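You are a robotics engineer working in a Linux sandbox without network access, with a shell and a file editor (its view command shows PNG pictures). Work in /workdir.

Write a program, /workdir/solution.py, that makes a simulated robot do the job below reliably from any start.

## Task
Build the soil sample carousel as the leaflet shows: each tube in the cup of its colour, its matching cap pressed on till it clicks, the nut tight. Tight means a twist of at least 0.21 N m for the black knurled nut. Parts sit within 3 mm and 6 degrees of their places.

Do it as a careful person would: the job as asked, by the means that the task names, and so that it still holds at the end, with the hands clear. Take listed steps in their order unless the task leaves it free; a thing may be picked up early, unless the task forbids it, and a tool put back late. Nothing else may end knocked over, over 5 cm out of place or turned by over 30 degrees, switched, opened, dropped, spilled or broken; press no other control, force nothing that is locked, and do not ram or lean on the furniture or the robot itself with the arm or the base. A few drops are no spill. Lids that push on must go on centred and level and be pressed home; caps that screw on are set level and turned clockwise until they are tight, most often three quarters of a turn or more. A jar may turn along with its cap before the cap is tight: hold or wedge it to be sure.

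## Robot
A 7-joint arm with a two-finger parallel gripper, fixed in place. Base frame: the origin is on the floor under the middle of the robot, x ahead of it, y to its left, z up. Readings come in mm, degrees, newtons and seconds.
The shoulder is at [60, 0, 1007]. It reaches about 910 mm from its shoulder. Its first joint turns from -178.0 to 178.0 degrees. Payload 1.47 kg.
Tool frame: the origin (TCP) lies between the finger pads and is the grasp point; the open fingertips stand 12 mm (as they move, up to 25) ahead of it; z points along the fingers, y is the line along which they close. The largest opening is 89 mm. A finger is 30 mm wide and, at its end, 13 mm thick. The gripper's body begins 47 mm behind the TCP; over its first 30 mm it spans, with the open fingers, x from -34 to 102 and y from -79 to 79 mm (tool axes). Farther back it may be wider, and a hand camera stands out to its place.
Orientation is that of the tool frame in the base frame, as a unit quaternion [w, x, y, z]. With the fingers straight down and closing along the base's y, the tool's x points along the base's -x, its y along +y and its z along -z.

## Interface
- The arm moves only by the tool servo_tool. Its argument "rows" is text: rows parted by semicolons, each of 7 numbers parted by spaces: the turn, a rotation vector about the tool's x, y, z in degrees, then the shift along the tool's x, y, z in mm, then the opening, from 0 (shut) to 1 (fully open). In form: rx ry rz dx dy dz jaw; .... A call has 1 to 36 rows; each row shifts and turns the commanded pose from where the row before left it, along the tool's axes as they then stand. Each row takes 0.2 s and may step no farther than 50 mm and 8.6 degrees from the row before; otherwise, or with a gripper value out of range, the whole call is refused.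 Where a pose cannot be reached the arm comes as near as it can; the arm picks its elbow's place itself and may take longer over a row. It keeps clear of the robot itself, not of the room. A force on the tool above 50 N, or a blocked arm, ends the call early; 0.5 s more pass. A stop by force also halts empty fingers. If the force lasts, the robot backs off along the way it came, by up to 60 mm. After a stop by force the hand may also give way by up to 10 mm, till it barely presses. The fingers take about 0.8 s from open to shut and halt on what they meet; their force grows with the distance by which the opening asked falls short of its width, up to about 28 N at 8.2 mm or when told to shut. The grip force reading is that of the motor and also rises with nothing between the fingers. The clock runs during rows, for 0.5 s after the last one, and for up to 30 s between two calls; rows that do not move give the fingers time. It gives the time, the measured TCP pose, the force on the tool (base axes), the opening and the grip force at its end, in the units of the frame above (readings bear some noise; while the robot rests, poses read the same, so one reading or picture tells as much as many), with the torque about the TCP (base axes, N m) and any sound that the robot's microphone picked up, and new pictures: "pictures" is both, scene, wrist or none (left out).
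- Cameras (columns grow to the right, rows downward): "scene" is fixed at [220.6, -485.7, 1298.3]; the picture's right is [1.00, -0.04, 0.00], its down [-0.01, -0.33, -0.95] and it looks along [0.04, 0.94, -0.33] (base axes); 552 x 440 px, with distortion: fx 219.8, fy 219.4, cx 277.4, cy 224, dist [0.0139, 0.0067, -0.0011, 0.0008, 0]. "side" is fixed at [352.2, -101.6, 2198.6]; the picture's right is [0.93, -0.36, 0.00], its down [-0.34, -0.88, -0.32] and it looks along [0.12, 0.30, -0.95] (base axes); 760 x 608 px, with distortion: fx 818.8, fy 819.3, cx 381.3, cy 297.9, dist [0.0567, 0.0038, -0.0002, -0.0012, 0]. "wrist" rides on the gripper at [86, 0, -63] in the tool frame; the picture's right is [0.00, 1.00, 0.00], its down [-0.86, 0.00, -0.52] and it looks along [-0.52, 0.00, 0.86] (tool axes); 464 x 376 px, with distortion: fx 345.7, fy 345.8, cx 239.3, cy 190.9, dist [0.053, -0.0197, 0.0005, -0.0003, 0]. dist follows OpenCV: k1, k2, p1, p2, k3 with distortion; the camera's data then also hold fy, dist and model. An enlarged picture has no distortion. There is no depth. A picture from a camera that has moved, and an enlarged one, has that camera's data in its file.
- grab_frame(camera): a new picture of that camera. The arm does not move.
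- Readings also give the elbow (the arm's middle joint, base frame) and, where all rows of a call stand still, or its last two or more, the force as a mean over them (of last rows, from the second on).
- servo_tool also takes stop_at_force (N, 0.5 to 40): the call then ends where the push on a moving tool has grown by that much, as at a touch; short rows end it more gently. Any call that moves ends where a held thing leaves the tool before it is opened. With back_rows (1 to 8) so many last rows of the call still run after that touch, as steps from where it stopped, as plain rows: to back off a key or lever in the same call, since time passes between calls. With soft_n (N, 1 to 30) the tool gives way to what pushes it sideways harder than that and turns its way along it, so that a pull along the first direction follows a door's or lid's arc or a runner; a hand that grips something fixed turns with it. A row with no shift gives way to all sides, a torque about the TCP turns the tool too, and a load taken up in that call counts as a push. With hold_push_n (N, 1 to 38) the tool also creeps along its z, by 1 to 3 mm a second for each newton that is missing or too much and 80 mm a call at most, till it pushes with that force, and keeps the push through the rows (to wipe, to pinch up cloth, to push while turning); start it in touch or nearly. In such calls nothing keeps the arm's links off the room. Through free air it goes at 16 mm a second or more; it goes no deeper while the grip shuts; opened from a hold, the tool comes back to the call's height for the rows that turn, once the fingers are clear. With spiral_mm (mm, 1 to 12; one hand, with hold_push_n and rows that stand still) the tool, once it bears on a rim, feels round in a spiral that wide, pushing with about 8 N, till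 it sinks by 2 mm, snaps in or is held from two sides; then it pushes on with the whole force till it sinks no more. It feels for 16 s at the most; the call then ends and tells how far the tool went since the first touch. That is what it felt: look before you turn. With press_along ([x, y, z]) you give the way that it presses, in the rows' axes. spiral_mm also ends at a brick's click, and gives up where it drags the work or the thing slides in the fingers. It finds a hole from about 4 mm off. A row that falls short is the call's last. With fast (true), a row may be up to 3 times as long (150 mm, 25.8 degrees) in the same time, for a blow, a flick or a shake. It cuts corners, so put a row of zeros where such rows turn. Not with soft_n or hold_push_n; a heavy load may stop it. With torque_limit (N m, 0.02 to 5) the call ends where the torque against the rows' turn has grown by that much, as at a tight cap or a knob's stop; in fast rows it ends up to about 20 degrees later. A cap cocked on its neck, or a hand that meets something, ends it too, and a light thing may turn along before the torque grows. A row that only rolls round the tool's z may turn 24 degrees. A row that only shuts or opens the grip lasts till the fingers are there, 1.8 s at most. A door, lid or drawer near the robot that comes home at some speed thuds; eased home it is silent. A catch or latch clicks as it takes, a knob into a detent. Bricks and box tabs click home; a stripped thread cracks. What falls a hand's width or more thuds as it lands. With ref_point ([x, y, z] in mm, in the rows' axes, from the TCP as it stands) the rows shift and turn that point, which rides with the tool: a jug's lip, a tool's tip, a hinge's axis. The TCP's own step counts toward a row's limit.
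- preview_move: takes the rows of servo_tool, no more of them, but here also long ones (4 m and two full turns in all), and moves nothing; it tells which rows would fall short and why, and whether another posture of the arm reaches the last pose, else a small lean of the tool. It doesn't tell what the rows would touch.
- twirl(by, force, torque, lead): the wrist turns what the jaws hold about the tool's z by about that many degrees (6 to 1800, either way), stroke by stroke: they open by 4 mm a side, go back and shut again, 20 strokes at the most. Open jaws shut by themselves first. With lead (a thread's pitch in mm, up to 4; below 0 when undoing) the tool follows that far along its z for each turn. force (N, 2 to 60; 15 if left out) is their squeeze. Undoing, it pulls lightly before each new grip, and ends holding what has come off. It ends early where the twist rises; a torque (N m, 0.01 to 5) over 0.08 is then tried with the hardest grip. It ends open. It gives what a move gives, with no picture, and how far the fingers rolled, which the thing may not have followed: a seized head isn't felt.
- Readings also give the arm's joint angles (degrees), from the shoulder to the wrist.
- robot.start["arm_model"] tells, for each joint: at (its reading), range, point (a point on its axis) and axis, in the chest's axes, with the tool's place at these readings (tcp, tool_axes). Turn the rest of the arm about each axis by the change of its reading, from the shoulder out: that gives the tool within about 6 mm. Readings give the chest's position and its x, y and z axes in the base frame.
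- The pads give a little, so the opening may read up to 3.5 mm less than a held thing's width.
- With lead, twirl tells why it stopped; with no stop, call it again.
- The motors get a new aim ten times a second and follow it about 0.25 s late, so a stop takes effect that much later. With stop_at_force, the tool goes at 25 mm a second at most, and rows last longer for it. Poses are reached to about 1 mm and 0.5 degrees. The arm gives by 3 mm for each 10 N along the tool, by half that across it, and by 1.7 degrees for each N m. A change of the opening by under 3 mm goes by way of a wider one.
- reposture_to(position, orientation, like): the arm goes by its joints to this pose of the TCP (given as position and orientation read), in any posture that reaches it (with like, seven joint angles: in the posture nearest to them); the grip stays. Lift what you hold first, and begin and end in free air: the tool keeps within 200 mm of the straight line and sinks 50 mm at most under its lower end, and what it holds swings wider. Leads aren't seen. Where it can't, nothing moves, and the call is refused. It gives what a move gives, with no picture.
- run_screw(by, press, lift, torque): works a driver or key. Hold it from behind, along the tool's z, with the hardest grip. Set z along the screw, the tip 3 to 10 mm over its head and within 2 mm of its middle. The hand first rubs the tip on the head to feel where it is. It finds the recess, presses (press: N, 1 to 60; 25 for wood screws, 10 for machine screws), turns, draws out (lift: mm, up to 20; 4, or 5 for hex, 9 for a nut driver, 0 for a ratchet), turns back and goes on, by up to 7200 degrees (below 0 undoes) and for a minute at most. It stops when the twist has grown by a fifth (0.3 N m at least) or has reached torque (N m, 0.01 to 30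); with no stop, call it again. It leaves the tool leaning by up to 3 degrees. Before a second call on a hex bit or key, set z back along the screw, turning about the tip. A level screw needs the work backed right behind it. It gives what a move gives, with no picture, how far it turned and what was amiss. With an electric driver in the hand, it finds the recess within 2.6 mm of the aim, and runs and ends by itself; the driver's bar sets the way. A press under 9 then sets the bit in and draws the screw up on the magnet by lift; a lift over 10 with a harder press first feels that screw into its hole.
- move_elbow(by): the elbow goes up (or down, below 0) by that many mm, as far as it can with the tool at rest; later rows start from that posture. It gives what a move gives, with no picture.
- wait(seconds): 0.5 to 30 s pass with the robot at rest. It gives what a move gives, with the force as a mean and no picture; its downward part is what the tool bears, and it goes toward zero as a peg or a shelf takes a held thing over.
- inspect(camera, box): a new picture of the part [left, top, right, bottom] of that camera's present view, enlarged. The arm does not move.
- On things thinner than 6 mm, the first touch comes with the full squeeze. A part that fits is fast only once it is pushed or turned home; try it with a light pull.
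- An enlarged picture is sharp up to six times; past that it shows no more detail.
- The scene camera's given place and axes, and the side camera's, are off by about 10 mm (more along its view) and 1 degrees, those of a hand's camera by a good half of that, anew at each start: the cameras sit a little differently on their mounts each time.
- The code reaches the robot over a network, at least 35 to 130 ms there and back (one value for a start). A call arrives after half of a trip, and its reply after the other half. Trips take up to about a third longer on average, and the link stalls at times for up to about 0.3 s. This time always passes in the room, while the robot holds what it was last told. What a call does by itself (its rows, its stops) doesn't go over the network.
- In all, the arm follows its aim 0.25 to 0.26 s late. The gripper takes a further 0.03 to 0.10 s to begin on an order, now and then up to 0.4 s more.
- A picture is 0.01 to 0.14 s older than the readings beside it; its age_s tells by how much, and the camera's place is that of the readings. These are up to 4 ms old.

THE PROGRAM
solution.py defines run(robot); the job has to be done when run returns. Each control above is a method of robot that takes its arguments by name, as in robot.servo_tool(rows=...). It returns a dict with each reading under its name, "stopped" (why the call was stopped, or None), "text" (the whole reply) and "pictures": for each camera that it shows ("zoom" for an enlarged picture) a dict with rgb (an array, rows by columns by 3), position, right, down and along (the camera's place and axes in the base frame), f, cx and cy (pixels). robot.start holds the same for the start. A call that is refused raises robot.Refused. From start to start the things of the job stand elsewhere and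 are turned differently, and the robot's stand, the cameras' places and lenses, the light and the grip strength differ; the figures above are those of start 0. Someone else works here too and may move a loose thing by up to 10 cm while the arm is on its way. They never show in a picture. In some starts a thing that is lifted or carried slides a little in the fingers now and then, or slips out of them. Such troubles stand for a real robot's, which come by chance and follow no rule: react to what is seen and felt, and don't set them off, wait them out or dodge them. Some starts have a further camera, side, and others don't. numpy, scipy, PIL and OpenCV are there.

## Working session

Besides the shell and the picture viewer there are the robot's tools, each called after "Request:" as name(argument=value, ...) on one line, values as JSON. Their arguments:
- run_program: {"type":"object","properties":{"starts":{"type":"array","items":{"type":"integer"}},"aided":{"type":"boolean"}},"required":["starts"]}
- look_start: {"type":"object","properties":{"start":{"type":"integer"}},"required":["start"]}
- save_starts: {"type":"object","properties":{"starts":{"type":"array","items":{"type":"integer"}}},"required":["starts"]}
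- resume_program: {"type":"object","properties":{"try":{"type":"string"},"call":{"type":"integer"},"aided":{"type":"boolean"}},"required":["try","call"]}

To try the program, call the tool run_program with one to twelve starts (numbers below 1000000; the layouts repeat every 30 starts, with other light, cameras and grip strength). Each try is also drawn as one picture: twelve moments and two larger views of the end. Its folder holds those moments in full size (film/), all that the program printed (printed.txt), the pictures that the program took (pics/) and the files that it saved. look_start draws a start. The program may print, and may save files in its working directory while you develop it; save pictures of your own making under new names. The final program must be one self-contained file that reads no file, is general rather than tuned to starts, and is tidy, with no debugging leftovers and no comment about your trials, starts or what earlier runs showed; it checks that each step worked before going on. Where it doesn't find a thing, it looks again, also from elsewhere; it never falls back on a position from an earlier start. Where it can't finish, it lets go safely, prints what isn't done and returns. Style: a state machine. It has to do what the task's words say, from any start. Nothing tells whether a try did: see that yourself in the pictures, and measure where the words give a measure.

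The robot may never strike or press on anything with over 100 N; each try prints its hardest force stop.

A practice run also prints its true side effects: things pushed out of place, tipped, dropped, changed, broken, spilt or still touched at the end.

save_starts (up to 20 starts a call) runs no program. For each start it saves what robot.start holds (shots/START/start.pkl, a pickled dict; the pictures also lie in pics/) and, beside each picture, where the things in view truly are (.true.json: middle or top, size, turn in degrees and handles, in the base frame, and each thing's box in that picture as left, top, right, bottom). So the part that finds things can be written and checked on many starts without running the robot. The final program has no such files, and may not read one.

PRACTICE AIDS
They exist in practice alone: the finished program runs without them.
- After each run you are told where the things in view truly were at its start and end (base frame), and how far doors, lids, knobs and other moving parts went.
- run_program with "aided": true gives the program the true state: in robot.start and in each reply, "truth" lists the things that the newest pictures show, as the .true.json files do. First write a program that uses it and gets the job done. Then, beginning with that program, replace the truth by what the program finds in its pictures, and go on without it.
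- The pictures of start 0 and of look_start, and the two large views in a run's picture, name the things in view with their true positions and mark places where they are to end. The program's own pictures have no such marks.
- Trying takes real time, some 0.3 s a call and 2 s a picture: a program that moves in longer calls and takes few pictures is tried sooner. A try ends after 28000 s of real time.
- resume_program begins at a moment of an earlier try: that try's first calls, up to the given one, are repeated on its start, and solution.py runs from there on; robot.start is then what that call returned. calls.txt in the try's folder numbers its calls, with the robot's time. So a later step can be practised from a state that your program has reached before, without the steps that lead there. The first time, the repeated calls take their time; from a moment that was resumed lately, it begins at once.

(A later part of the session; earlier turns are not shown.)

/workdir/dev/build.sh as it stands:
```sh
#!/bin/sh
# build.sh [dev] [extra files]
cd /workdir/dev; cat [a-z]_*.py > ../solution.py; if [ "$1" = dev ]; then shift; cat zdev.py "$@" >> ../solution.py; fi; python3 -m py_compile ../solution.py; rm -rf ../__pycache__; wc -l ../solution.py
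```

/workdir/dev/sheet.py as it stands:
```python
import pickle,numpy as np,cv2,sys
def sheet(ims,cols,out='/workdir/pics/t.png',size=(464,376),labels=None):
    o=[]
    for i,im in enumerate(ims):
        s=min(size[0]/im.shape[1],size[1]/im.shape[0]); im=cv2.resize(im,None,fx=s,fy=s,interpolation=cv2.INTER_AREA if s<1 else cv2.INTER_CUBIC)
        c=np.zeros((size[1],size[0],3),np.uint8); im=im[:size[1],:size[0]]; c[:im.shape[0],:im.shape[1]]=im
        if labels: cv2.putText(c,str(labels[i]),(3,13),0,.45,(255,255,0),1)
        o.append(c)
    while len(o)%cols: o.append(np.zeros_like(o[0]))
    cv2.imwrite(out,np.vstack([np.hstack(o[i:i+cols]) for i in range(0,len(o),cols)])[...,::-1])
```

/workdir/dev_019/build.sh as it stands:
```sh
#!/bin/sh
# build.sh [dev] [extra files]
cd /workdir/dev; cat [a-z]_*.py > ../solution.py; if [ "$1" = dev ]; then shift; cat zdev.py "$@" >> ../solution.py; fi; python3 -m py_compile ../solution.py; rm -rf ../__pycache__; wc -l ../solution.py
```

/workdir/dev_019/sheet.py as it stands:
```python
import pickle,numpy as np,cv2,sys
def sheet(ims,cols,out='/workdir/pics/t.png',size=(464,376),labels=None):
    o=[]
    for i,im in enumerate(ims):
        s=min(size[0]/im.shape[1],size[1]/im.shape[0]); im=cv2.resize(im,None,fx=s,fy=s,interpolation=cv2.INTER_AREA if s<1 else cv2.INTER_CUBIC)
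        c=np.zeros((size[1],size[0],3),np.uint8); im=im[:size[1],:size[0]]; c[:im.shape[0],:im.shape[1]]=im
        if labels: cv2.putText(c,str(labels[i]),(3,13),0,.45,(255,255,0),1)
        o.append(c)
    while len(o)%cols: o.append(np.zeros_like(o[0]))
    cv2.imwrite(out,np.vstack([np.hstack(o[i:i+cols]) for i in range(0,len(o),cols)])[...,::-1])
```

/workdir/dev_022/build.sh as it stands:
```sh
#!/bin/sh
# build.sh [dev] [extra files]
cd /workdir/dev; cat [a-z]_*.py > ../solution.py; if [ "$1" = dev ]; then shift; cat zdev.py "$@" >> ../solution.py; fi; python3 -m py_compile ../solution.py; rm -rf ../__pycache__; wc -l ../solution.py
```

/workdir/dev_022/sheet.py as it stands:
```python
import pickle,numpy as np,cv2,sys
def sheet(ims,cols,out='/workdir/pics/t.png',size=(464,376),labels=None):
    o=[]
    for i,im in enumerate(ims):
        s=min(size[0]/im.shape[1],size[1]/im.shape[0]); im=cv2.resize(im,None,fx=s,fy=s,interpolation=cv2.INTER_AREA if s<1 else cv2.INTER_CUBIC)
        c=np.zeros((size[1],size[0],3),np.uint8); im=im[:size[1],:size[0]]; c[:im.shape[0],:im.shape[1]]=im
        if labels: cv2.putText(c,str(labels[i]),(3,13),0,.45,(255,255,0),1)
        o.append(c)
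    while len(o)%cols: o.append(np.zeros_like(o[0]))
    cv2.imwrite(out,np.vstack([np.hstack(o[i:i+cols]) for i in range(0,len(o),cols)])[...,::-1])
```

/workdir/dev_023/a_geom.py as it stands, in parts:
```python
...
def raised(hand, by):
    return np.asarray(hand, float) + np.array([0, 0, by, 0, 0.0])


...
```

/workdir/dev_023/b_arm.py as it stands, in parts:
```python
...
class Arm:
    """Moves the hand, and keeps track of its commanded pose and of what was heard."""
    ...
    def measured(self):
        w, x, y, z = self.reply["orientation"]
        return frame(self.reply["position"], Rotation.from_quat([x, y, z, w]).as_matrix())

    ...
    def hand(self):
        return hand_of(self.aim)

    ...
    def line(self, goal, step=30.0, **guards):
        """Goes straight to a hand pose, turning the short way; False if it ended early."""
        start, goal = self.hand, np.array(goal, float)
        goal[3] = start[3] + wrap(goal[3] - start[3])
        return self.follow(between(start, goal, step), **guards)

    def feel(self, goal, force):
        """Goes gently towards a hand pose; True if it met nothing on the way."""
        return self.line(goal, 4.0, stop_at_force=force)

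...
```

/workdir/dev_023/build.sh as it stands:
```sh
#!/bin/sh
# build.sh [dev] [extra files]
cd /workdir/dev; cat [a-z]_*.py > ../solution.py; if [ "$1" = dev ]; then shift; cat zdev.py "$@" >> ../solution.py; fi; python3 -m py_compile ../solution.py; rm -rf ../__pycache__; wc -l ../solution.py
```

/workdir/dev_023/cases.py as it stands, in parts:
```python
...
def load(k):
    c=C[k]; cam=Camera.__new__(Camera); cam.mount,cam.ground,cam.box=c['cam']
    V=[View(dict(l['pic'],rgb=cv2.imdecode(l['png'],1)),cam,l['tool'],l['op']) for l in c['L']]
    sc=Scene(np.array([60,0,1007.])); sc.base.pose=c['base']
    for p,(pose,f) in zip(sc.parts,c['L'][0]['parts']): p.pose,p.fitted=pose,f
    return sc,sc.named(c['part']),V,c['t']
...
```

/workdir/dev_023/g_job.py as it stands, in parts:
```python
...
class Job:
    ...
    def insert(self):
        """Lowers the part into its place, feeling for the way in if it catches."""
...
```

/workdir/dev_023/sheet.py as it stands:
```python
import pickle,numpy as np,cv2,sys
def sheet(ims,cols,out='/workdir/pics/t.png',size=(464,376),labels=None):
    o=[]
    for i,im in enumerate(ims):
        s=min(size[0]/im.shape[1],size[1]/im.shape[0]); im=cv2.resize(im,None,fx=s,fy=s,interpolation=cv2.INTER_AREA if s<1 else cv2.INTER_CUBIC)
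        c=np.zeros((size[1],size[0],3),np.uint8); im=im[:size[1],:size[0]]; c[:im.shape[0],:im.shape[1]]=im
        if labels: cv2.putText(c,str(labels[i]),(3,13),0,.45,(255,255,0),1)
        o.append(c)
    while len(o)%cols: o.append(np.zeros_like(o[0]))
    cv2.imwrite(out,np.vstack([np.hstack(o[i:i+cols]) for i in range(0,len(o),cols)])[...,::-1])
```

Request:
run_program(starts=[20,21,22,23,24,25,26,27,28,29])

```text
start 20: the program ran to its end; ended at 1174 s after 668 calls; force stops 0; side effects: none; picture: runs/024_start20/film.png
truly, at the start (base frame, mm): brass collar middle [298.0, 355.0, 744.0], turned -62.0 degrees; white cup plate middle [286.0, 643.0, 762.0], turned 102.0 degrees; grey guide plate middle [697.0, 279.0, 761.0], turned -48.0 degrees; orange star keeper middle [566.0, 113.0, 750.0], turned 171.0 degrees; red sample tube middle [37.0, 622.0, 777.0], turned -72.0 degrees; yellow sample tube middle [470.0, 516.0, 777.0], turned -166.0 degrees; green sample tube middle [300.0, 440.0, 777.0], turned -156.0 degrees; blue sample tube middle [384.0, 381.0, 783.0], turned -73.0 degrees; purple sample tube middle [236.0, 339.0, 777.0], turned -52.0 degrees; red tube cap middle [199.0, 522.0, 747.0], turned -155.0 degrees; yellow tube cap middle [328.0, 300.0, 747.0], turned 36.0 degrees; green tube cap middle [360.0, 251.0, 747.0], turned -109.0 degrees; blue tube cap middle [438.0, 604.0, 747.0], turned -45.0 degrees; purple tube cap middle [516.0, 300.0, 747.0], turned 99.0 degrees; black knurled nut middle [429.0, 185.0, 750.0], turned 122.0 degrees
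truly, at the end (base frame, mm): brass collar middle [432.0, 403.0, 796.0], turned -73.0 degrees; white cup plate middle [432.0, 403.0, 823.0], turned -44.0 degrees; grey guide plate middle [432.0, 403.0, 866.0], turned -45.0 degrees; orange star keeper middle [428.0, 400.0, 897.0], turned -45.0 degrees; red sample tube middle [399.0, 370.0, 842.0], turned -83.0 degrees; yellow sample tube middle [452.0, 362.0, 842.0], turned 74.0 degrees; green sample tube middle [477.0, 410.0, 842.0], turned 175.0 degrees; blue sample tube middle [439.0, 448.0, 842.0], turned -144.0 degrees; purple sample tube middle [390.0, 424.0, 842.0], turned -82.0 degrees; red tube cap middle [399.0, 370.0, 879.0], turned 115.0 degrees; yellow tube cap middle [452.0, 362.0, 879.0], turned 84.0 degrees; green tube cap middle [477.0, 410.0, 879.0], turned 121.0 degrees; blue tube cap middle [439.0, 448.0, 879.0], turned -105.0 degrees; purple tube cap middle [390.0, 424.0, 879.0], turned 160.0 degrees; black knurled nut middle [431.0, 403.0, 917.0], turned 131.0 degrees; carousel leaflet middle [703.0, 566.0, 873.0], turned -38.0 degrees
grasp: the fingers did not close on the collar
carry: the nut slipped out of the fingers
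The carousel is built.

start 21: the program ran to its end; ended at 1241 s after 672 calls; force stops 0; side effects: none; picture: runs/024_start21/film.png
truly, at the start (base frame, mm): brass collar middle [646.0, 171.0, 744.0], turned 127.0 degrees; white cup plate middle [347.0, 379.0, 762.0], turned -44.0 degrees; grey guide plate middle [747.0, 94.0, 761.0], turned 114.0 degrees; orange star keeper middle [662.0, -63.0, 750.0], turned 81.0 degrees; red sample tube middle [86.0, 482.0, 777.0], turned -174.0 degrees; yellow sample tube middle [486.0, 410.0, 777.0], turned -55.0 degrees; green sample tube middle [435.0, 315.0, 777.0], turned 56.0 degrees; blue sample tube middle [213.0, 435.0, 777.0], turned 43.0 degrees; purple sample tube middle [477.0, 298.0, 783.0], turned -48.0 degrees; red tube cap middle [378.0, 226.0, 747.0], turned 2.0 degrees; yellow tube cap middle [685.0, 226.0, 747.0], turned 24.0 degrees; green tube cap middle [400.0, 141.0, 747.0], turned 42.0 degrees; blue tube cap middle [295.0, 200.0, 747.0], turned -40.0 degrees; purple tube cap middle [472.0, 152.0, 747.0], turned -154.0 degrees; black knurled nut middle [597.0, 36.0, 750.0], turned -5.0 degrees
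truly, at the end (base frame, mm): brass collar middle [502.0, 262.0, 796.0], turned 144.0 degrees; white cup plate middle [502.0, 262.0, 823.0], turned -45.0 degrees; grey guide plate middle [502.0, 262.0, 866.0], turned -44.0 degrees; orange star keeper middle [499.0, 259.0, 897.0], turned -45.0 degrees; red sample tube middle [471.0, 230.0, 842.0], turned -84.0 degrees; yellow sample tube middle [524.0, 221.0, 842.0], turned -35.0 degrees; green sample tube middle [547.0, 269.0, 842.0], turned 57.0 degrees; blue sample tube middle [510.0, 307.0, 842.0], turned -56.0 degrees; purple sample tube middle [461.0, 282.0, 842.0], turned 115.0 degrees; red tube cap middle [471.0, 230.0, 879.0], turned 52.0 degrees; yellow tube cap middle [524.0, 221.0, 879.0], turned 75.0 degrees; green tube cap middle [547.0, 269.0, 879.0], turned -127.0 degrees; blue tube cap middle [510.0, 307.0, 879.0], turned -79.0 degrees; purple tube cap middle [461.0, 282.0, 879.0], turned 138.0 degrees; black knurled nut middle [502.0, 262.0, 917.0], turned 2.0 degrees; carousel leaflet middle [753.0, 371.0, 873.0], turned -45.0 degrees
The carousel is built.

start 22: the program ran to its end; ended at 1199 s after 718 calls; force stops 0; side effects: none; picture: runs/024_start22/film.png
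truly, at the start (base frame, mm): brass collar middle [270.0, 300.0, 744.0], turned 93.0 degrees; white cup plate middle [243.0, 612.0, 762.0], turned -6.0 degrees; grey guide plate middle [493.0, 223.0, 761.0], turned 43.0 degrees; orange star keeper middle [650.0, 60.0, 750.0], turned 22.0 degrees; red sample tube middle [278.0, 403.0, 777.0], turned 120.0 degrees; yellow sample tube middle [57.0, 632.0, 777.0], turned 22.0 degrees; green sample tube middle [48.0, 461.0, 777.0], turned -76.0 degrees; blue sample tube middle [367.0, 469.0, 777.0], turned -123.0 degrees; purple sample tube middle [332.0, 499.0, 777.0], turned 36.0 degrees; red tube cap middle [158.0, 515.0, 747.0], turned -127.0 degrees; yellow tube cap middle [643.0, 219.0, 747.0], turned -167.0 degrees; green tube cap middle [373.0, 174.0, 747.0], turned 53.0 degrees; blue tube cap middle [233.0, 445.0, 747.0], turned 122.0 degrees; purple tube cap middle [481.0, 53.0, 747.0], turned 5.0 degrees; black knurled nut middle [445.0, 488.0, 750.0], turned 87.0 degrees; carousel leaflet middle [655.0, 527.0, 873.0], turned -48.0 degrees
truly, at the end (base frame, mm): brass collar middle [396.0, 368.0, 796.0], turned 118.0 degrees; white cup plate middle [396.0, 368.0, 823.0], turned -46.0 degrees; grey guide plate middle [396.0, 368.0, 866.0], turned -46.0 degrees; orange star keeper middle [392.0, 365.0, 897.0], turned -45.0 degrees; red sample tube middle [364.0, 336.0, 842.0], turned 109.0 degrees; yellow sample tube middle [417.0, 326.0, 842.0], turned -58.0 degrees; green sample tube middle [442.0, 374.0, 842.0], turned -107.0 degrees; blue sample tube middle [405.0, 413.0, 842.0], turned -165.0 degrees; purple sample tube middle [355.0, 390.0, 842.0], turned 56.0 degrees; red tube cap middle [364.0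, 336.0, 879.0], turned 63.0 degrees; yellow tube cap middle [417.0, 326.0, 879.0], turned -108.0 degrees; green tube cap middle [442.0, 374.0, 879.0], turned -80.0 degrees; blue tube cap middle [405.0, 413.0, 879.0], turned 61.0 degrees; purple tube cap middle [355.0, 390.0, 879.0], turned -34.0 degrees; black knurled nut middle [396.0, 368.0, 917.0], turned 57.0 degrees; carousel leaflet middle [655.0, 527.0, 873.0], turned -48.0 degrees
grasp: the fingers did not close on the collar
grasp: the collar slipped out of the fingers
carry: the yellow tube slipped out of the fingers
carry: the purple cap slipped out of the fingers
The carousel is built.

start 23: the program ran to its end; ended at 1228 s after 697 calls; force stops 0; side effects: none; picture: runs/024_start23/film.png
truly, at the start (base frame, mm): brass collar middle [395.0, 308.0, 744.0], turned 76.0 degrees; white cup plate middle [414.0, 442.0, 762.0], turned -45.0 degrees; grey guide plate middle [720.0, 232.0, 761.0], turned -86.0 degrees; orange star keeper middle [813.0, -24.0, 750.0], turned -150.0 degrees; red sample tube middle [552.0, 495.0, 777.0], turned -43.0 degrees; yellow sample tube middle [612.0, 396.0, 777.0], turned 82.0 degrees; green sample tube middle [148.0, 616.0, 777.0], turned 38.0 degrees; blue sample tube middle [489.0, 185.0, 777.0], turned -73.0 degrees; purple sample tube middle [499.0, 264.0, 783.0], turned 94.0 degrees; red tube cap middle [429.0, 233.0, 747.0], turned 28.0 degrees; yellow tube cap middle [657.0, 36.0, 747.0], turned 110.0 degrees; green tube cap middle [713.0, 12.0, 747.0], turned -122.0 degrees; blue tube cap middle [310.0, 508.0, 747.0], turned -113.0 degrees; purple tube cap middle [554.0, 148.0, 747.0], turned 178.0 degrees; black knurled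 nut middle [494.0, 107.0, 750.0], turned 57.0 degrees
truly, at the end (base frame, mm): brass collar middle [538.0, 297.0, 796.0], turned 60.0 degrees; white cup plate middle [538.0, 297.0, 823.0], turned -45.0 degrees; grey guide plate middle [538.0, 297.0, 866.0], turned -45.0 degrees; orange star keeper middle [534.0, 294.0, 897.0], turned -45.0 degrees; red sample tube middle [504.0, 264.0, 842.0], turned -123.0 degrees; yellow sample tube middle [558.0, 256.0, 842.0], turned 102.0 degrees; green sample tube middle [583.0, 304.0, 842.0], turned 9.0 degrees; blue sample tube middle [544.0, 342.0, 842.0], turned -24.0 degrees; purple sample tube middle [496.0, 318.0, 842.0], turned 179.0 degrees; red tube cap middle [504.0, 264.0, 879.0], turned -78.0 degrees; yellow tube cap middle [558.0, 256.0, 879.0], turned 109.0 degrees; green tube cap middle [583.0, 304.0, 879.0], turned 39.0 degrees; blue tube cap middle [544.0, 342.0, 879.0], turned -165.0 degrees; purple tube cap middle [496.0, 318.0, 879.0], turned 82.0 degrees; black knurled nut middle [537.0, 297.0, 917.0], turned 62.0 degrees; carousel leaflet middle [747.0, 504.0, 873.0], turned -46.0 degrees
grasp: the collar slipped out of the fingers
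grasp: the guide plate slipped out of the fingers
The carousel is built.

start 24: the program ran to its end; ended at 1165 s after 669 calls; force stops 0; side effects: none; picture: runs/024_start24/film.png
truly, at the start (base frame, mm): brass collar middle [506.0, 162.0, 744.0], turned -127.0 degrees; white cup plate middle [297.0, 594.0, 762.0], turned -4.0 degrees; grey guide plate middle [548.0, 298.0, 761.0], turned -21.0 degrees; orange star keeper middle [712.0, 205.0, 750.0], turned -177.0 degrees; red sample tube middle [261.0, 329.0, 777.0], turned 49.0 degrees; yellow sample tube middle [489.0, 498.0, 753.0], turned 130.0 degrees; green sample tube middle [42.0, 529.0, 777.0], turned -35.0 degrees; blue sample tube middle [164.0, 676.0, 777.0], turned -176.0 degrees; purple sample tube middle [121.0, 616.0, 777.0], turned -6.0 degrees; red tube cap middle [326.0, 292.0, 747.0], turned 139.0 degrees; yellow tube cap middle [436.0, 194.0, 747.0], turned 74.0 degrees; green tube cap middle [396.0, 251.0, 747.0], turned -108.0 degrees; blue tube cap middle [305.0, 369.0, 747.0], turned 81.0 degrees; purple tube cap middle [633.0, 103.0, 747.0], turned -77.0 degrees; black knurled nut middle [561.0, 497.0, 750.0], turned -146.0 degrees
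truly, at the end (base frame, mm): brass collar middle [396.0, 439.0, 796.0], turned -122.0 degrees; white cup plate middle [396.0, 439.0, 823.0], turned -46.0 degrees; grey guide plate middle [396.0, 439.0, 866.0], turned -46.0 degrees; orange star keeper middle [393.0, 435.0, 897.0], turned -45.0 degrees; red sample tube middle [364.0, 406.0, 842.0], turned 47.0 degrees; yellow sample tube middle [416.0, 396.0, 842.0], turned -85.0 degrees; green sample tube middle [442.0, 444.0, 842.0], turned -76.0 degrees; blue sample tube middle [405.0, 484.0, 842.0], turned 84.0 degrees; purple sample tube middle [356.0, 460.0, 842.0], turned -35.0 degrees; red tube cap middle [364.0, 406.0, 879.0], turned 136.0 degrees; yellow tube cap middle [416.0, 396.0, 879.0], turned -28.0 degrees; green tube cap middle [442.0, 444.0, 879.0], turned -40.0 degrees; blue tube cap middle [405.0, 484.0, 879.0], turned -86.0 degrees; purple tube cap middle [356.0, 460.0, 879.0], turned -156.0 degrees; black knurled nut middle [396.0, 438.0, 917.0], turned -147.0 degrees; carousel leaflet middle [621.0, 652.0, 873.0], turned -47.0 degrees
set_down: the blue cap slipped out of the fingers
carry: the cup plate slipped out of the fingers
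The carousel is built.

start 25: the program ran to its end; ended at 1406 s after 849 calls; force stops 0; side effects: none; picture: runs/024_start25/film.png
truly, at the start (base frame, mm): brass collar middle [551.0, 50.0, 744.0], turned -100.0 degrees; white cup plate middle [446.0, 541.0, 762.0], turned -121.0 degrees; grey guide plate middle [664.0, 280.0, 761.0], turned -23.0 degrees; orange star keeper middle [771.0, 112.0, 750.0], turned 19.0 degrees; red sample tube middle [172.0, 604.0, 777.0], turned 21.0 degrees; yellow sample tube middle [581.0, 454.0, 777.0], turned 118.0 degrees; green sample tube middle [293.0, 554.0, 777.0], turned -65.0 degrees; blue sample tube middle [602.0, 399.0, 777.0], turned 135.0 degrees; purple sample tube middle [354.0, 452.0, 777.0], turned 55.0 degrees; red tube cap middle [404.0, 405.0, 747.0], turned 138.0 degrees; yellow tube cap middle [362.0, 288.0, 747.0], turned 52.0 degrees; green tube cap middle [655.0, 40.0, 747.0], turned 138.0 degrees; blue tube cap middle [410.0, 251.0, 747.0], turned 177.0 degrees; purple tube cap middle [531.0, 118.0, 747.0], turned -85.0 degrees; black knurled nut middle [474.0, 195.0, 750.0], turned -160.0 degrees
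truly, at the end (base frame, mm): brass collar middle [502.0, 332.0, 796.0], turned -41.0 degrees; white cup plate middle [502.0, 333.0, 823.0], turned -47.0 degrees; grey guide plate middle [502.0, 333.0, 866.0], turned -47.0 degrees; orange star keeper middle [499.0, 329.0, 897.0], turned -45.0 degrees; red sample tube middle [468.0, 300.0, 842.0], turned -60.0 degrees; yellow sample tube middle [522.0, 291.0, 842.0], turned 132.0 degrees; green sample tube middle [547.0, 338.0, 842.0], turned -96.0 degrees; blue sample tube middle [511.0, 378.0, 842.0], turned -174.0 degrees; purple sample tube middle [462.0, 354.0, 842.0], turned 44.0 degrees; red tube cap middle [468.0, 300.0, 879.0], turned -153.0 degrees; yellow tube cap middle [522.0, 291.0, 879.0], turned -29.0 degrees; green tube cap middle [547.0, 338.0, 879.0], turned -100.0 degrees; blue tube cap middle [511.0, 378.0, 879.0], turned -84.0 degrees; purple tube cap middle [462.0, 354.0, 879.0], turned -156.0 degrees; black knurled nut middle [502.0, 332.0, 917.0], turned -173.0 degrees; carousel leaflet middle [773.0, 502.0, 873.0], turned -44.0 degrees
carry: the purple tube slipped out of the fingers
grasp: the fingers did not close on the purple tube
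grasp: the fingers did not close on the purple tube
carry: the purple tube slipped out of the fingers
The carousel is built.

start 26: the program ran to its end; ended at 1072 s after 629 calls; force stops 0; side effects: none; picture: runs/024_start26/film.png
truly, at the start (base frame, mm): brass collar middle [494.0, 485.0, 744.0], turned -45.0 degrees; white cup plate middle [356.0, 575.0, 762.0], turned -48.0 degrees; grey guide plate middle [622.0, 269.0, 761.0], turned -45.0 degrees; orange star keeper middle [701.0, 93.0, 750.0], turned 34.0 degrees; red sample tube middle [69.0, 550.0, 777.0], turned 113.0 degrees; yellow sample tube middle [149.0, 412.0, 777.0], turned 137.0 degrees; green sample tube middle [416.0, 463.0, 777.0], turned 15.0 degrees; blue sample tube middle [267.0, 508.0, 777.0], turned -161.0 degrees; purple sample tube middle [227.0, 592.0, 777.0], turned -105.0 degrees; red tube cap middle [391.0, 229.0, 747.0], turned 42.0 degrees; yellow tube cap middle [434.0, 271.0, 747.0], turned -109.0 degrees; green tube cap middle [597.0, 413.0, 747.0], turned 89.0 degrees; blue tube cap middle [366.0, 434.0, 747.0], turned 149.0 degrees; purple tube cap middle [569.0, 135.0, 747.0], turned -168.0 degrees; black knurled nut middle [484.0, 231.0, 750.0], turned 93.0 degrees
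truly, at the end (base frame, mm): brass collar middle [467.0, 368.0, 796.0], turned -48.0 degrees; white cup plate middle [467.0, 368.0, 823.0], turned -45.0 degrees; grey guide plate middle [467.0, 368.0, 866.0], turned -45.0 degrees; orange star keeper middle [463.0, 365.0, 897.0], turned -45.0 degrees; red sample tube middle [434.0, 336.0, 842.0], turned 102.0 degrees; yellow sample tube middle [487.0, 326.0, 842.0], turned 115.0 degrees; green sample tube middle [512.0, 374.0, 842.0], turned 53.0 degrees; blue sample tube middle [475.0, 413.0, 842.0], turned 151.0 degrees; purple sample tube middle [426.0, 389.0, 842.0], turned -134.0 degrees; red tube cap middle [434.0, 336.0, 879.0], turned -127.0 degrees; yellow tube cap middle [487.0, 326.0, 879.0], turned -168.0 degrees; green tube cap middle [512.0, 374.0, 879.0], turned 117.0 degrees; blue tube cap middle [475.0, 413.0, 880.0], turned 133.0 degrees; purple tube cap middle [426.0, 389.0, 879.0], turned 122.0 degrees; black knurled nut middle [467.0, 368.0, 917.0], turned 52.0 degrees; carousel leaflet middle [726.0, 518.0, 873.0], turned -50.0 degrees
The carousel is built.

start 27: the program ran to its end; ended at 1171 s after 684 calls; force stops 0; side effects: none; picture: runs/024_start27/film.png
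truly, at the start (base frame, mm): brass collar middle [369.0, 229.0, 744.0], turned 105.0 degrees; white cup plate middle [306.0, 582.0, 762.0], turned 134.0 degrees; grey guide plate middle [609.0, 261.0, 761.0], turned 59.0 degrees; orange star keeper middle [752.0, 69.0, 750.0], turned 39.0 degrees; red sample tube middle [346.0, 240.0, 753.0], turned -32.0 degrees; yellow sample tube middle [290.0, 421.0, 777.0], turned 166.0 degrees; green sample tube middle [321.0, 369.0, 777.0], turned -64.0 degrees; blue sample tube middle [350.0, 480.0, 777.0], turned 135.0 degrees; purple sample tube middle [163.0, 629.0, 777.0], turned -154.0 degrees; red tube cap middle [240.0, 462.0, 747.0], turned 143.0 degrees; yellow tube cap middle [297.0, 248.0, 747.0], turned 80.0 degrees; green tube cap middle [578.0, 115.0, 747.0], turned 47.0 degrees; blue tube cap middle [188.0, 491.0, 747.0], turned 121.0 degrees; purple tube cap middle [515.0, 416.0, 747.0], turned -67.0 degrees; black knurled nut middle [410.0, 163.0, 750.0], turned -39.0 degrees
truly, at the end (base frame, mm): brass collar middle [431.0, 332.0, 796.0], turned 144.0 degrees; white cup plate middle [432.0, 333.0, 823.0], turned -46.0 degrees; grey guide plate middle [432.0, 333.0, 866.0], turned -46.0 degrees; orange star keeper middle [428.0, 329.0, 897.0], turned -45.0 degrees; red sample tube middle [399.0, 301.0, 842.0], turned -136.0 degrees; yellow sample tube middle [451.0, 291.0, 842.0], turned -177.0 degrees; green sample tube middle [477.0, 339.0, 842.0], turned 145.0 degrees; blue sample tube middle [439.0, 378.0, 842.0], turned 34.0 degrees; purple sample tube middle [390.0, 354.0, 842.0], turned 172.0 degrees; red tube cap middle [399.0, 301.0, 879.0], turned 42.0 degrees; yellow tube cap middle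 [451.0, 291.0, 879.0], turned -164.0 degrees; green tube cap middle [477.0, 339.0, 879.0], turned -173.0 degrees; blue tube cap middle [439.0, 378.0, 879.0], turned -118.0 degrees; purple tube cap middle [390.0, 354.0, 879.0], turned 5.0 degrees; black knurled nut middle [431.0, 332.0, 917.0], turned -91.0 degrees; carousel leaflet middle [592.0, 580.0, 873.0], turned -40.0 degrees
approach: the collar is not where it was
The carousel is built.

start 28: the program ran to its end; ended at 1461 s after 845 calls; force stops 0; side effects: none; picture: runs/024_start28/film.png
truly, at the start (base frame, mm): brass collar middle [505.0, -49.0, 744.0], turned -128.0 degrees; white cup plate middle [666.0, 234.0, 762.0], turned 32.0 degrees; grey guide plate middle [650.0, -190.0, 761.0], turned 79.0 degrees; orange star keeper middle [640.0, -416.0, 750.0], turned -71.0 degrees; red sample tube middle [520.0, -85.0, 753.0], turned -88.0 degrees; yellow sample tube middle [538.0, 55.0, 777.0], turned 21.0 degrees; green sample tube middle [708.0, 369.0, 777.0], turned 7.0 degrees; blue sample tube middle [643.0, 33.0, 783.0], turned 64.0 degrees; purple sample tube middle [524.0, 398.0, 777.0], turned 150.0 degrees; red tube cap middle [472.0, -109.0, 747.0], turned -18.0 degrees; yellow tube cap middle [523.0, -275.0, 747.0], turned 122.0 degrees; green tube cap middle [768.0, -220.0, 747.0], turned -137.0 degrees; blue tube cap middle [770.0, -1.0, 747.0], turned -98.0 degrees; purple tube cap middle [444.0, 127.0, 747.0], turned -10.0 degrees; black knurled nut middle [508.0, -363.0, 750.0], turned -79.0 degrees
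truly, at the end (base frame, mm): brass collar middle [640.0, -20.0, 796.0], turned -75.0 degrees; white cup plate middle [640.0, -20.0, 823.0], turned -90.0 degrees; grey guide plate middle [640.0, -20.0, 866.0], turned -90.0 degrees; orange star keeper middle [635.0, -20.0, 897.0], turned -91.0 degrees; red sample tube middle [595.0, -19.0, 842.0], turned -161.0 degrees; yellow sample tube middle [626.0, -64.0, 842.0], turned 141.0 degrees; green sample tube middle [678.0, -48.0, 842.0], turned -52.0 degrees; blue sample tube middle [677.0, 7.0, 842.0], turned 53.0 degrees; purple sample tube middle [626.0, 24.0, 842.0], turned -20.0 degrees; red tube cap middle [595.0, -19.0, 879.0], turned 101.0 degrees; yellow tube cap middle [626.0, -64.0, 879.0], turned -179.0 degrees; green tube cap middle [678.0, -48.0, 879.0], turned -135.0 degrees; blue tube cap middle [677.0, 7.0, 879.0], turned 148.0 degrees; purple tube cap middle [626.0, 24.0, 879.0], turned 91.0 degrees; black knurled nut middle [640.0, -20.0, 917.0], turned 15.0 degrees; carousel leaflet middle [932.0, -58.0, 873.0], turned -82.0 degrees
carry: the nut slipped out of the fingers
carry: the nut slipped out of the fingers
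carry: the nut slipped out of the fingers
The carousel is built.

start 29: the program ran to its end; ended at 1134 s after 650 calls; force stops 0; side effects: none; picture: runs/024_start29/film.png
truly, at the start (base frame, mm): brass collar middle [390.0, 200.0, 744.0], turned -50.0 degrees; white cup plate middle [321.0, 569.0, 762.0], turned -167.0 degrees; grey guide plate middle [563.0, 336.0, 761.0], turned -82.0 degrees; orange star keeper middle [789.0, 275.0, 750.0], turned -26.0 degrees; red sample tube middle [189.0, 604.0, 777.0], turned -133.0 degrees; yellow sample tube middle [214.0, 489.0, 777.0], turned -8.0 degrees; green sample tube middle [102.0, 622.0, 777.0], turned -126.0 degrees; blue sample tube middle [182.0, 408.0, 777.0], turned 140.0 degrees; purple sample tube middle [346.0, 334.0, 753.0], turned -48.0 degrees; red tube cap middle [503.0, 203.0, 747.0], turned 138.0 degrees; yellow tube cap middle [613.0, 167.0, 747.0], turned -90.0 degrees; green tube cap middle [354.0, 273.0, 747.0], turned -94.0 degrees; blue tube cap middle [280.0, 307.0, 747.0], turned 166.0 degrees; purple tube cap middle [537.0, 100.0, 747.0], turned -109.0 degrees; black knurled nut middle [664.0, 134.0, 750.0], turned 117.0 degrees
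truly, at the end (base frame, mm): brass collar middle [432.0, 403.0, 796.0], turned 21.0 degrees; white cup plate middle [432.0, 403.0, 823.0], turned -45.0 degrees; grey guide plate middle [432.0, 403.0, 866.0], turned -45.0 degrees; orange star keeper middle [428.0, 400.0, 897.0], turned -45.0 degrees; red sample tube middle [399.0, 371.0, 842.0], turned -143.0 degrees; yellow sample tube middle [452.0, 362.0, 842.0], turned 112.0 degrees; green sample tube middle [477.0, 410.0, 842.0], turned -157.0 degrees; blue sample tube middle [439.0, 448.0, 842.0], turned 39.0 degrees; purple sample tube middle [390.0, 423.0, 842.0], turned -165.0 degrees; red tube cap middle [399.0, 371.0, 879.0], turned -92.0 degrees; yellow tube cap middle [452.0, 362.0, 879.0], turned -88.0 degrees; green tube cap middle [477.0, 410.0, 879.0], turned 95.0 degrees; blue tube cap middle [439.0, 448.0, 879.0], turned 76.0 degrees; purple tube cap middle [390.0, 423.0, 879.0], turned -179.0 degrees; black knurled nut middle [431.0, 403.0, 917.0], turned 128.0 degrees; carousel leaflet middle [629.0, 632.0, 873.0], turned -38.0 degrees
The carousel is built.
```

```bash
cd /workdir && cp solution.py final_024.py; ls runs/024_start26; ls runs/024_start26/film; ls runs/024_start26/pics | tail -4; wc runs/024_start26/calls.txt; tail -32 runs/024_start26/calls.txt | cut -c1-260; grep -c snap runs/024_*/calls.txt
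```

```text
calls.txt
film
film.png
pics
printed.txt
solution.py
00_0s.png
01_34s.png
02_69s.png
03_107s.png
04_177s.png
05_250s.png
06_353s.png
07_487s.png
08_674s.png
09_792s.png
10_949s.png
11_1072s.png
669_zoom.json
669_zoom.png
684_zoom.json
684_zoom.png
  629  2516 13708 runs/024_start26/calls.txt
598 884.0 s servo_tool
599 885.8 s servo_tool
600 886.7 s servo_tool
601 887.7 s wait
602 887.8 s inspect
603 888.7 s servo_tool
604 949.2 s twirl
605 952.9 s servo_tool
606 953.6 s servo_tool
607 954.7 s wait
608 954.7 s inspect
609 955.8 s servo_tool
610 1016.3 s twirl
611 1020.1 s servo_tool
612 1020.8 s servo_tool
613 1021.9 s wait
614 1021.9 s inspect
615 1022.8 s servo_tool
616 1057.5 s twirl
617 1061.3 s servo_tool
618 1062.4 s servo_tool
619 1063.2 s servo_tool
620 1064.1 s servo_tool
621 1064.8 s servo_tool
622 1065.6 s servo_tool
623 1066.3 s servo_tool
624 1067.3 s servo_tool
625 1068.5 s servo_tool
626 1069.6 s servo_tool
627 1070.6 s wait
628 1070.7 s inspect
629 1072.2 s servo_tool
runs/024_start20/calls.txt:0
runs/024_start21/calls.txt:0
runs/024_start22/calls.txt:0
runs/024_start23/calls.txt:0
runs/024_start24/calls.txt:0
runs/024_start25/calls.txt:0
runs/024_start26/calls.txt:0
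runs/024_start27/calls.txt:0
runs/024_start28/calls.txt:0
runs/024_start29/calls.txt:0
```

```bash
cd /workdir/dev && export OMP_NUM_THREADS=1 OPENBLAS_NUM_THREADS=1 && python3 - <<'E'
from off import *
import collections,os
C=collections.Counter()
for d in sorted(glob.glob('/workdir/runs/02[0-3]_*')+glob.glob('/workdir/runs/01[6-9]_*')):
    if not os.path.exists(d+'/log.pkl'): continue
    L=pickle.load(open(d+'/log.pkl','rb'))['log']; T={}
    for l in L: T.update(l['truth'])
    for n,t in T.items():
        if n.endswith(' cap') and t['centre'][2]>870:
            C[t['centre'][2]]+=1
            if t['centre'][2]!=879: print(d,n,t['centre'],[x.strip()[-40:] for x in open(d+'/trace.txt') if 'insert' in x and n in x])
print(C)
E
grep -h 'insert .* cap' ../runs/02[1-3]_*/trace.txt | sed 's/.*heard//' | sort | uniq -c; grep -n inspect ../runs/024_start26/calls.txt | tail -28 | tr '\n' ';'
```

```text
Counter({879.0: 351})
      1   !! Trouble('the blue cap stops 6 mm short of its place')
      1   !! Trouble('the purple cap stops 8 mm short of its place')
    179  snap
376:376 539.5 s inspect;383:383 548.1 s inspect;397:397 573.4 s inspect;405:405 583.9 s inspect;413:413 595.5 s inspect;422:422 612.0 s inspect;431:431 621.5 s inspect;437:437 628.5 s inspect;446:446 645.9 s inspect;455:455 655.8 s inspect;462:462 665.1 s inspect;472:472 684.8 s inspect;482:482 697.4 s inspect;489:489 707.5 s inspect;508:508 743.9 s inspect;517:517 753.6 s inspect;522:522 759.2 s inspect;538:538 788.4 s inspect;547:547 797.7 s inspect;554:554 806.2 s inspect;570:570 838.5 s inspect;577:577 847.2 s inspect;585:585 859.1 s inspect;597:597 883.0 s inspect;602:602 887.8 s inspect;608:608 954.7 s inspect;614:614 1021.9 s inspect;628:628 1070.7 s inspect;
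```

```bash
cd /workdir && python3 - <<'E'
import sys,glob,cv2; sys.path.insert(0,'dev')
from sheet import sheet
ims=[];lab=[]
for d in sorted(glob.glob('runs/024_*')):
    f=sorted(glob.glob(d+'/pics/*.png'))[-1]; ims.append(cv2.imread(f)[...,::-1]); lab.append(d[-7:])
sheet(ims,4,size=(350,284),labels=lab)
E
```

```text
(no output)
```

View /workdir/pics/t.png

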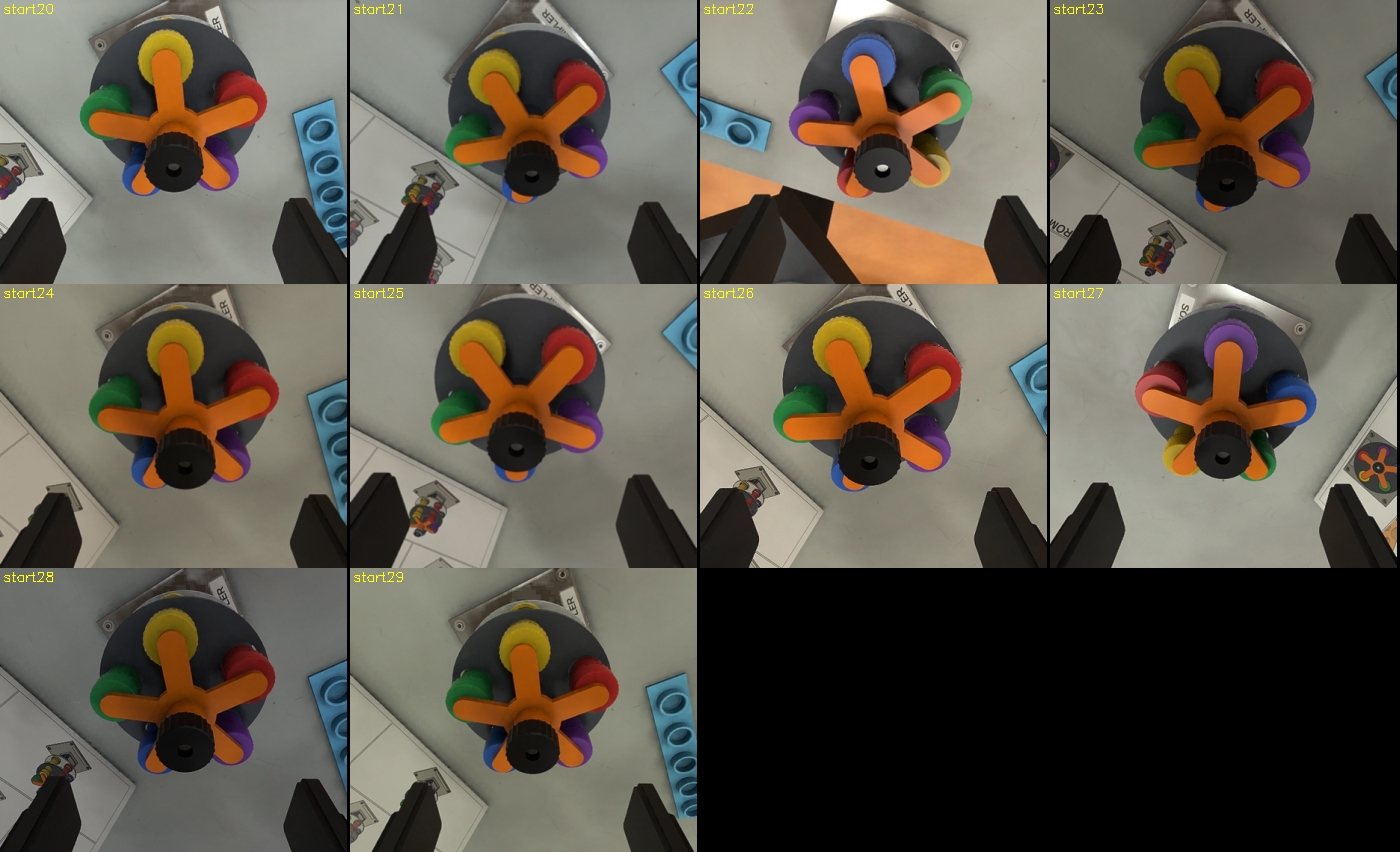

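```bash
cd /workdir && sed -n '471,483p' runs/024_start26/calls.txt; sed -n '445,456p' runs/024_start26/calls.txt; cat > solution.py <<'E'
def run(robot):
    print({k: v for k, v in robot.start.items() if k in ("heard", "stopped", "position", "contact_force", "text")})
E
```

```text
471 684.7 s wait
472 684.8 s inspect
473 686.1 s servo_tool
474 687.8 s servo_tool
475 690.7 s servo_tool
476 692.1 s servo_tool
477 692.9 s servo_tool
478 693.8 s servo_tool
479 695.0 s servo_tool
480 696.3 s servo_tool
481 697.4 s wait
482 697.4 s inspect
483 699.2 s servo_tool
445 645.9 s wait
446 645.9 s inspect
447 647.3 s servo_tool
448 649.3 s servo_tool
449 650.6 s servo_tool
450 651.3 s servo_tool
451 652.2 s servo_tool
452 653.4 s servo_tool
453 654.7 s servo_tool
454 655.8 s wait
455 655.8 s inspect
456 657.5 s servo_tool
```

Request:
resume_program(try="024_start26", call=475)

```text
start 26: the program ran to its end; ended at 688 s after 0 calls; force stops 0; side effects: sc cap3 is still touched; picture: runs/025_start26/film.png
truly, at the start (base frame, mm): brass collar middle [494.0, 485.0, 744.0], turned -45.0 degrees; white cup plate middle [356.0, 575.0, 762.0], turned -48.0 degrees; grey guide plate middle [622.0, 269.0, 761.0], turned -45.0 degrees; orange star keeper middle [701.0, 93.0, 750.0], turned 34.0 degrees; red sample tube middle [69.0, 550.0, 777.0], turned 113.0 degrees; yellow sample tube middle [149.0, 412.0, 777.0], turned 137.0 degrees; green sample tube middle [416.0, 463.0, 777.0], turned 15.0 degrees; blue sample tube middle [267.0, 508.0, 777.0], turned -161.0 degrees; purple sample tube middle [227.0, 592.0, 777.0], turned -105.0 degrees; red tube cap middle [391.0, 229.0, 747.0], turned 42.0 degrees; yellow tube cap middle [434.0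, 271.0, 747.0], turned -109.0 degrees; green tube cap middle [597.0, 413.0, 747.0], turned 89.0 degrees; blue tube cap middle [366.0, 434.0, 747.0], turned 149.0 degrees; purple tube cap middle [569.0, 135.0, 747.0], turned -168.0 degrees; black knurled nut middle [484.0, 231.0, 750.0], turned 93.0 degrees
truly, at the end (base frame, mm): brass collar middle [466.0, 368.0, 797.0], turned -43.0 degrees; white cup plate middle [467.0, 368.0, 823.0], turned -44.0 degrees; grey guide plate middle [467.0, 368.0, 867.0], turned -45.0 degrees; orange star keeper middle [701.0, 93.0, 750.0], turned 34.0 degrees; red sample tube middle [435.0, 335.0, 843.0], turned 101.0 degrees; yellow sample tube middle [488.0, 327.0, 843.0], turned 117.0 degrees; green sample tube middle [511.0, 376.0, 842.0], turned 55.0 degrees; blue sample tube middle [474.0, 414.0, 842.0], turned 151.0 degrees; purple sample tube middle [425.0, 389.0, 842.0], turned -135.0 degrees; red tube cap middle [391.0, 229.0, 747.0], turned 42.0 degrees; yellow tube cap middle [488.0, 328.0, 881.0], turned -168.0 degrees; green tube cap middle [511.0, 376.0, 879.0], turned 118.0 degrees; blue tube cap middle [474.0, 417.0, 880.0], turned 133.0 degrees; purple tube cap middle [569.0, 135.0, 747.0], turned -168.0 degrees; black knurled nut middle [484.0, 231.0, 750.0], turned 93.0 degrees; carousel leaflet middle [726.0, 518.0, 873.0], turned -50.0 degrees
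{'stopped': 'stopped in row 3: it sank and bears again, or is held from two sides; the commanded pose is now the measured one', 'text': "clock: 687.9\nposition: [474.2, 416.6, 900.5]\norientation: [0.001, 0.707, 0.707, 0.0]\ncontact_force: [-0.4, 0.3, 0.7]\nmean force: [-0.65, -0.54, 6.37]\nwrist_torque: [0.0, 0.01, -0.01]\nopening: 30.8\nfinger_force: 27.9\njoint angles: [45.7, 25.9, -0.6, 93.5, 0.1, 60.6, -44.9]\nelbow: [183.7, 123.4, 1247.8]\njoints allow a turn about the tool's z of: [250.0, -140.0]\nthe tool went since the first touch: [0.0, 0.5, -6.9]\nchest position: [-0.0, -0.1, 1007.0]\nchest axes: [[1.0, 0.0, 0.0], [0.0, 1.0, 0.0], [0.0, 0.0, 1.0]]\nstopped in row 3: it sank and bears again, or is held from two sides; the commanded pose is now the measured one", 'position': [474.2, 416.6, 900.5], 'contact_force': [-0.4, 0.3, 0.7]}
```

Request:
resume_program(try="024_start26", call=476)

```text
start 26: the program ran to its end; ended at 689 s after 0 calls; force stops 0; side effects: sc cap3 is still touched; picture: runs/026_start26/film.png
truly, at the start (base frame, mm): brass collar middle [494.0, 485.0, 744.0], turned -45.0 degrees; white cup plate middle [356.0, 575.0, 762.0], turned -48.0 degrees; grey guide plate middle [622.0, 269.0, 761.0], turned -45.0 degrees; orange star keeper middle [701.0, 93.0, 750.0], turned 34.0 degrees; red sample tube middle [69.0, 550.0, 777.0], turned 113.0 degrees; yellow sample tube middle [149.0, 412.0, 777.0], turned 137.0 degrees; green sample tube middle [416.0, 463.0, 777.0], turned 15.0 degrees; blue sample tube middle [267.0, 508.0, 777.0], turned -161.0 degrees; purple sample tube middle [227.0, 592.0, 777.0], turned -105.0 degrees; red tube cap middle [391.0, 229.0, 747.0], turned 42.0 degrees; yellow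 tube cap middle [434.0, 271.0, 747.0], turned -109.0 degrees; green tube cap middle [597.0, 413.0, 747.0], turned 89.0 degrees; blue tube cap middle [366.0, 434.0, 747.0], turned 149.0 degrees; purple tube cap middle [569.0, 135.0, 747.0], turned -168.0 degrees; black knurled nut middle [484.0, 231.0, 750.0], turned 93.0 degrees
truly, at the end (base frame, mm): white cup plate middle [467.0, 368.0, 823.0], turned -45.0 degrees; grey guide plate middle [467.0, 368.0, 867.0], turned -46.0 degrees; orange star keeper middle [701.0, 93.0, 750.0], turned 34.0 degrees; red sample tube middle [434.0, 336.0, 843.0], turned 100.0 degrees; yellow sample tube middle [487.0, 327.0, 843.0], turned 116.0 degrees; green sample tube middle [511.0, 375.0, 842.0], turned 54.0 degrees; blue sample tube middle [475.0, 414.0, 842.0], turned 151.0 degrees; purple sample tube middle [426.0, 389.0, 843.0], turned -136.0 degrees; red tube cap middle [391.0, 229.0, 747.0], turned 42.0 degrees; yellow tube cap middle [488.0, 328.0, 881.0], turned -169.0 degrees; green tube cap middle [512.0, 375.0, 879.0], turned 117.0 degrees; blue tube cap middle [475.0, 417.0, 880.0], turned 132.0 degrees; purple tube cap middle [569.0, 135.0, 747.0], turned -168.0 degrees; black knurled nut middle [484.0, 231.0, 750.0], turned 93.0 degrees; carousel leaflet middle [726.0, 518.0, 873.0], turned -50.0 degrees
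{'stopped': "stopped in row 4: the force on the tool changed by as much as was asked; the commanded pose now lies on the row's line, as far along as the tool got", 'text': "clock: 689.4\nposition: [475.2, 416.5, 900.4]\norientation: [0.001, 0.708, 0.706, 0.003]\ncontact_force: [-0.5, -0.3, 1.5]\nwrist_torque: [0.0, 0.0, 0.04]\nopening: 31.0\nfinger_force: 28.0\njoint angles: [45.4, 25.7, -0.4, 93.9, 0.1, 60.0, -44.8]\nelbow: [182.0, 120.0, 1247.9]\njoints allow a turn about the tool's z of: [250.0, -140.0]\nchest position: [-0.0, -0.1, 1007.0]\nchest axes: [[1.0, 0.0, 0.0], [0.0, 1.0, 0.0], [0.0, 0.0, 1.0]]\nstopped in row 4: the force on the tool changed by as much as was asked; the commanded pose now lies on the row's line, as far along as the tool got", 'position': [475.2, 416.5, 900.4], 'contact_force': [-0.5, -0.3, 1.5]}
```

```bash
cd /workdir && cat > dev/probe.py <<'E'


def run(robot):
    arm = Arm(robot)
    def say(tag):
        r = robot.grab_frame(camera="wrist"); T = {t["name"]: t for t in r.get("truth") or []}
        print(tag, arm.reply["position"], arm.reply["contact_force"], "heard:", arm.heard, r.get("heard"), [(n, T[n]["centre"], T[n]["tilt"]) for n in ("blue tube cap", "blue sample tube", "grey guide plate") if n in T]); arm.heard = ""
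    arm.jaw = 0.0
    say("start")
    arm.line(np.r_[474.6, 413.2, arm.measured[2, 3] + 0.3, arm.hand[3:]]); say("home")
    arm.feel(raised(arm.hand, -20), 6); say("6N")
    arm.feel(raised(arm.hand, -20), 14); say("14N")
E
sh dev/build.sh && cat dev/probe.py >> solution.py
```

```text
2211 ../solution.py
```

Request:
resume_program(try="024_start26", call=476, aided=true)

```text
start 26: the program ran to its end; ended at 693 s after 7 calls; force stops 0; side effects: sc cap3 is still touched; picture: runs/027_start26/film.png
truly, at the start (base frame, mm): brass collar middle [494.0, 485.0, 744.0], turned -45.0 degrees; white cup plate middle [356.0, 575.0, 762.0], turned -48.0 degrees; grey guide plate middle [622.0, 269.0, 761.0], turned -45.0 degrees; orange star keeper middle [701.0, 93.0, 750.0], turned 34.0 degrees; red sample tube middle [69.0, 550.0, 777.0], turned 113.0 degrees; yellow sample tube middle [149.0, 412.0, 777.0], turned 137.0 degrees; green sample tube middle [416.0, 463.0, 777.0], turned 15.0 degrees; blue sample tube middle [267.0, 508.0, 777.0], turned -161.0 degrees; purple sample tube middle [227.0, 592.0, 777.0], turned -105.0 degrees; red tube cap middle [391.0, 229.0, 747.0], turned 42.0 degrees; yellow tube cap middle [434.0, 271.0, 747.0], turned -109.0 degrees; green tube cap middle [597.0, 413.0, 747.0], turned 89.0 degrees; blue tube cap middle [366.0, 434.0, 747.0], turned 149.0 degrees; purple tube cap middle [569.0, 135.0, 747.0], turned -168.0 degrees; black knurled nut middle [484.0, 231.0, 750.0], turned 93.0 degrees
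truly, at the end (base frame, mm): white cup plate middle [467.0, 368.0, 823.0], turned -45.0 degrees; grey guide plate middle [467.0, 368.0, 867.0], turned -46.0 degrees; orange star keeper middle [701.0, 93.0, 750.0], turned 34.0 degrees; red sample tube middle [434.0, 335.0, 843.0], turned 101.0 degrees; yellow sample tube middle [487.0, 327.0, 843.0], turned 116.0 degrees; green sample tube middle [511.0, 375.0, 842.0], turned 54.0 degrees; blue sample tube middle [474.0, 414.0, 842.0], turned 152.0 degrees; purple sample tube middle [426.0, 389.0, 842.0], turned -136.0 degrees; red tube cap middle [391.0, 229.0, 747.0], turned 42.0 degrees; yellow tube cap middle [488.0, 328.0, 881.0], turned -169.0 degrees; green tube cap middle [511.0, 375.0, 879.0], turned 117.0 degrees; blue tube cap middle [474.0, 416.0, 879.0], turned 133.0 degrees; purple tube cap middle [569.0, 135.0, 747.0], turned -168.0 degrees; black knurled nut middle [484.0, 231.0, 750.0], turned 93.0 degrees; carousel leaflet middle [726.0, 518.0, 873.0], turned -50.0 degrees
start [475.2, 416.5, 900.4] [-0.5, -0.3, 1.5] heard:  None [('blue tube cap', [475.0, 417.0, 880.0], 11), ('blue sample tube', [475.0, 414.0, 842.0], 3), ('grey guide plate', [467.0, 368.0, 867.0], 0)]
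home [473.9, 414.0, 900.8] [0.4, 1.2, 1.7] heard:  None [('blue tube cap', [474.0, 414.0, 881.0], 11), ('blue sample tube', [474.0, 413.0, 842.0], 0), ('grey guide plate', [467.0, 368.0, 866.0], 1)]
6N [474.1, 414.5, 900.4] [0.2, 0.4, 2.4] heard:  None [('blue tube cap', [474.0, 414.0, 880.0], 11), ('blue sample tube', [474.0, 413.0, 842.0], 1), ('grey guide plate', [467.0, 368.0, 866.0], 1)]
14N [474.2, 415.6, 898.6] [0.6, 1.6, 1.3] heard: snap None [('blue tube cap', [474.0, 416.0, 879.0], 4), ('blue sample tube', [474.0, 414.0, 842.0], 3), ('grey guide plate', [467.0, 368.0, 867.0], 0)]
```

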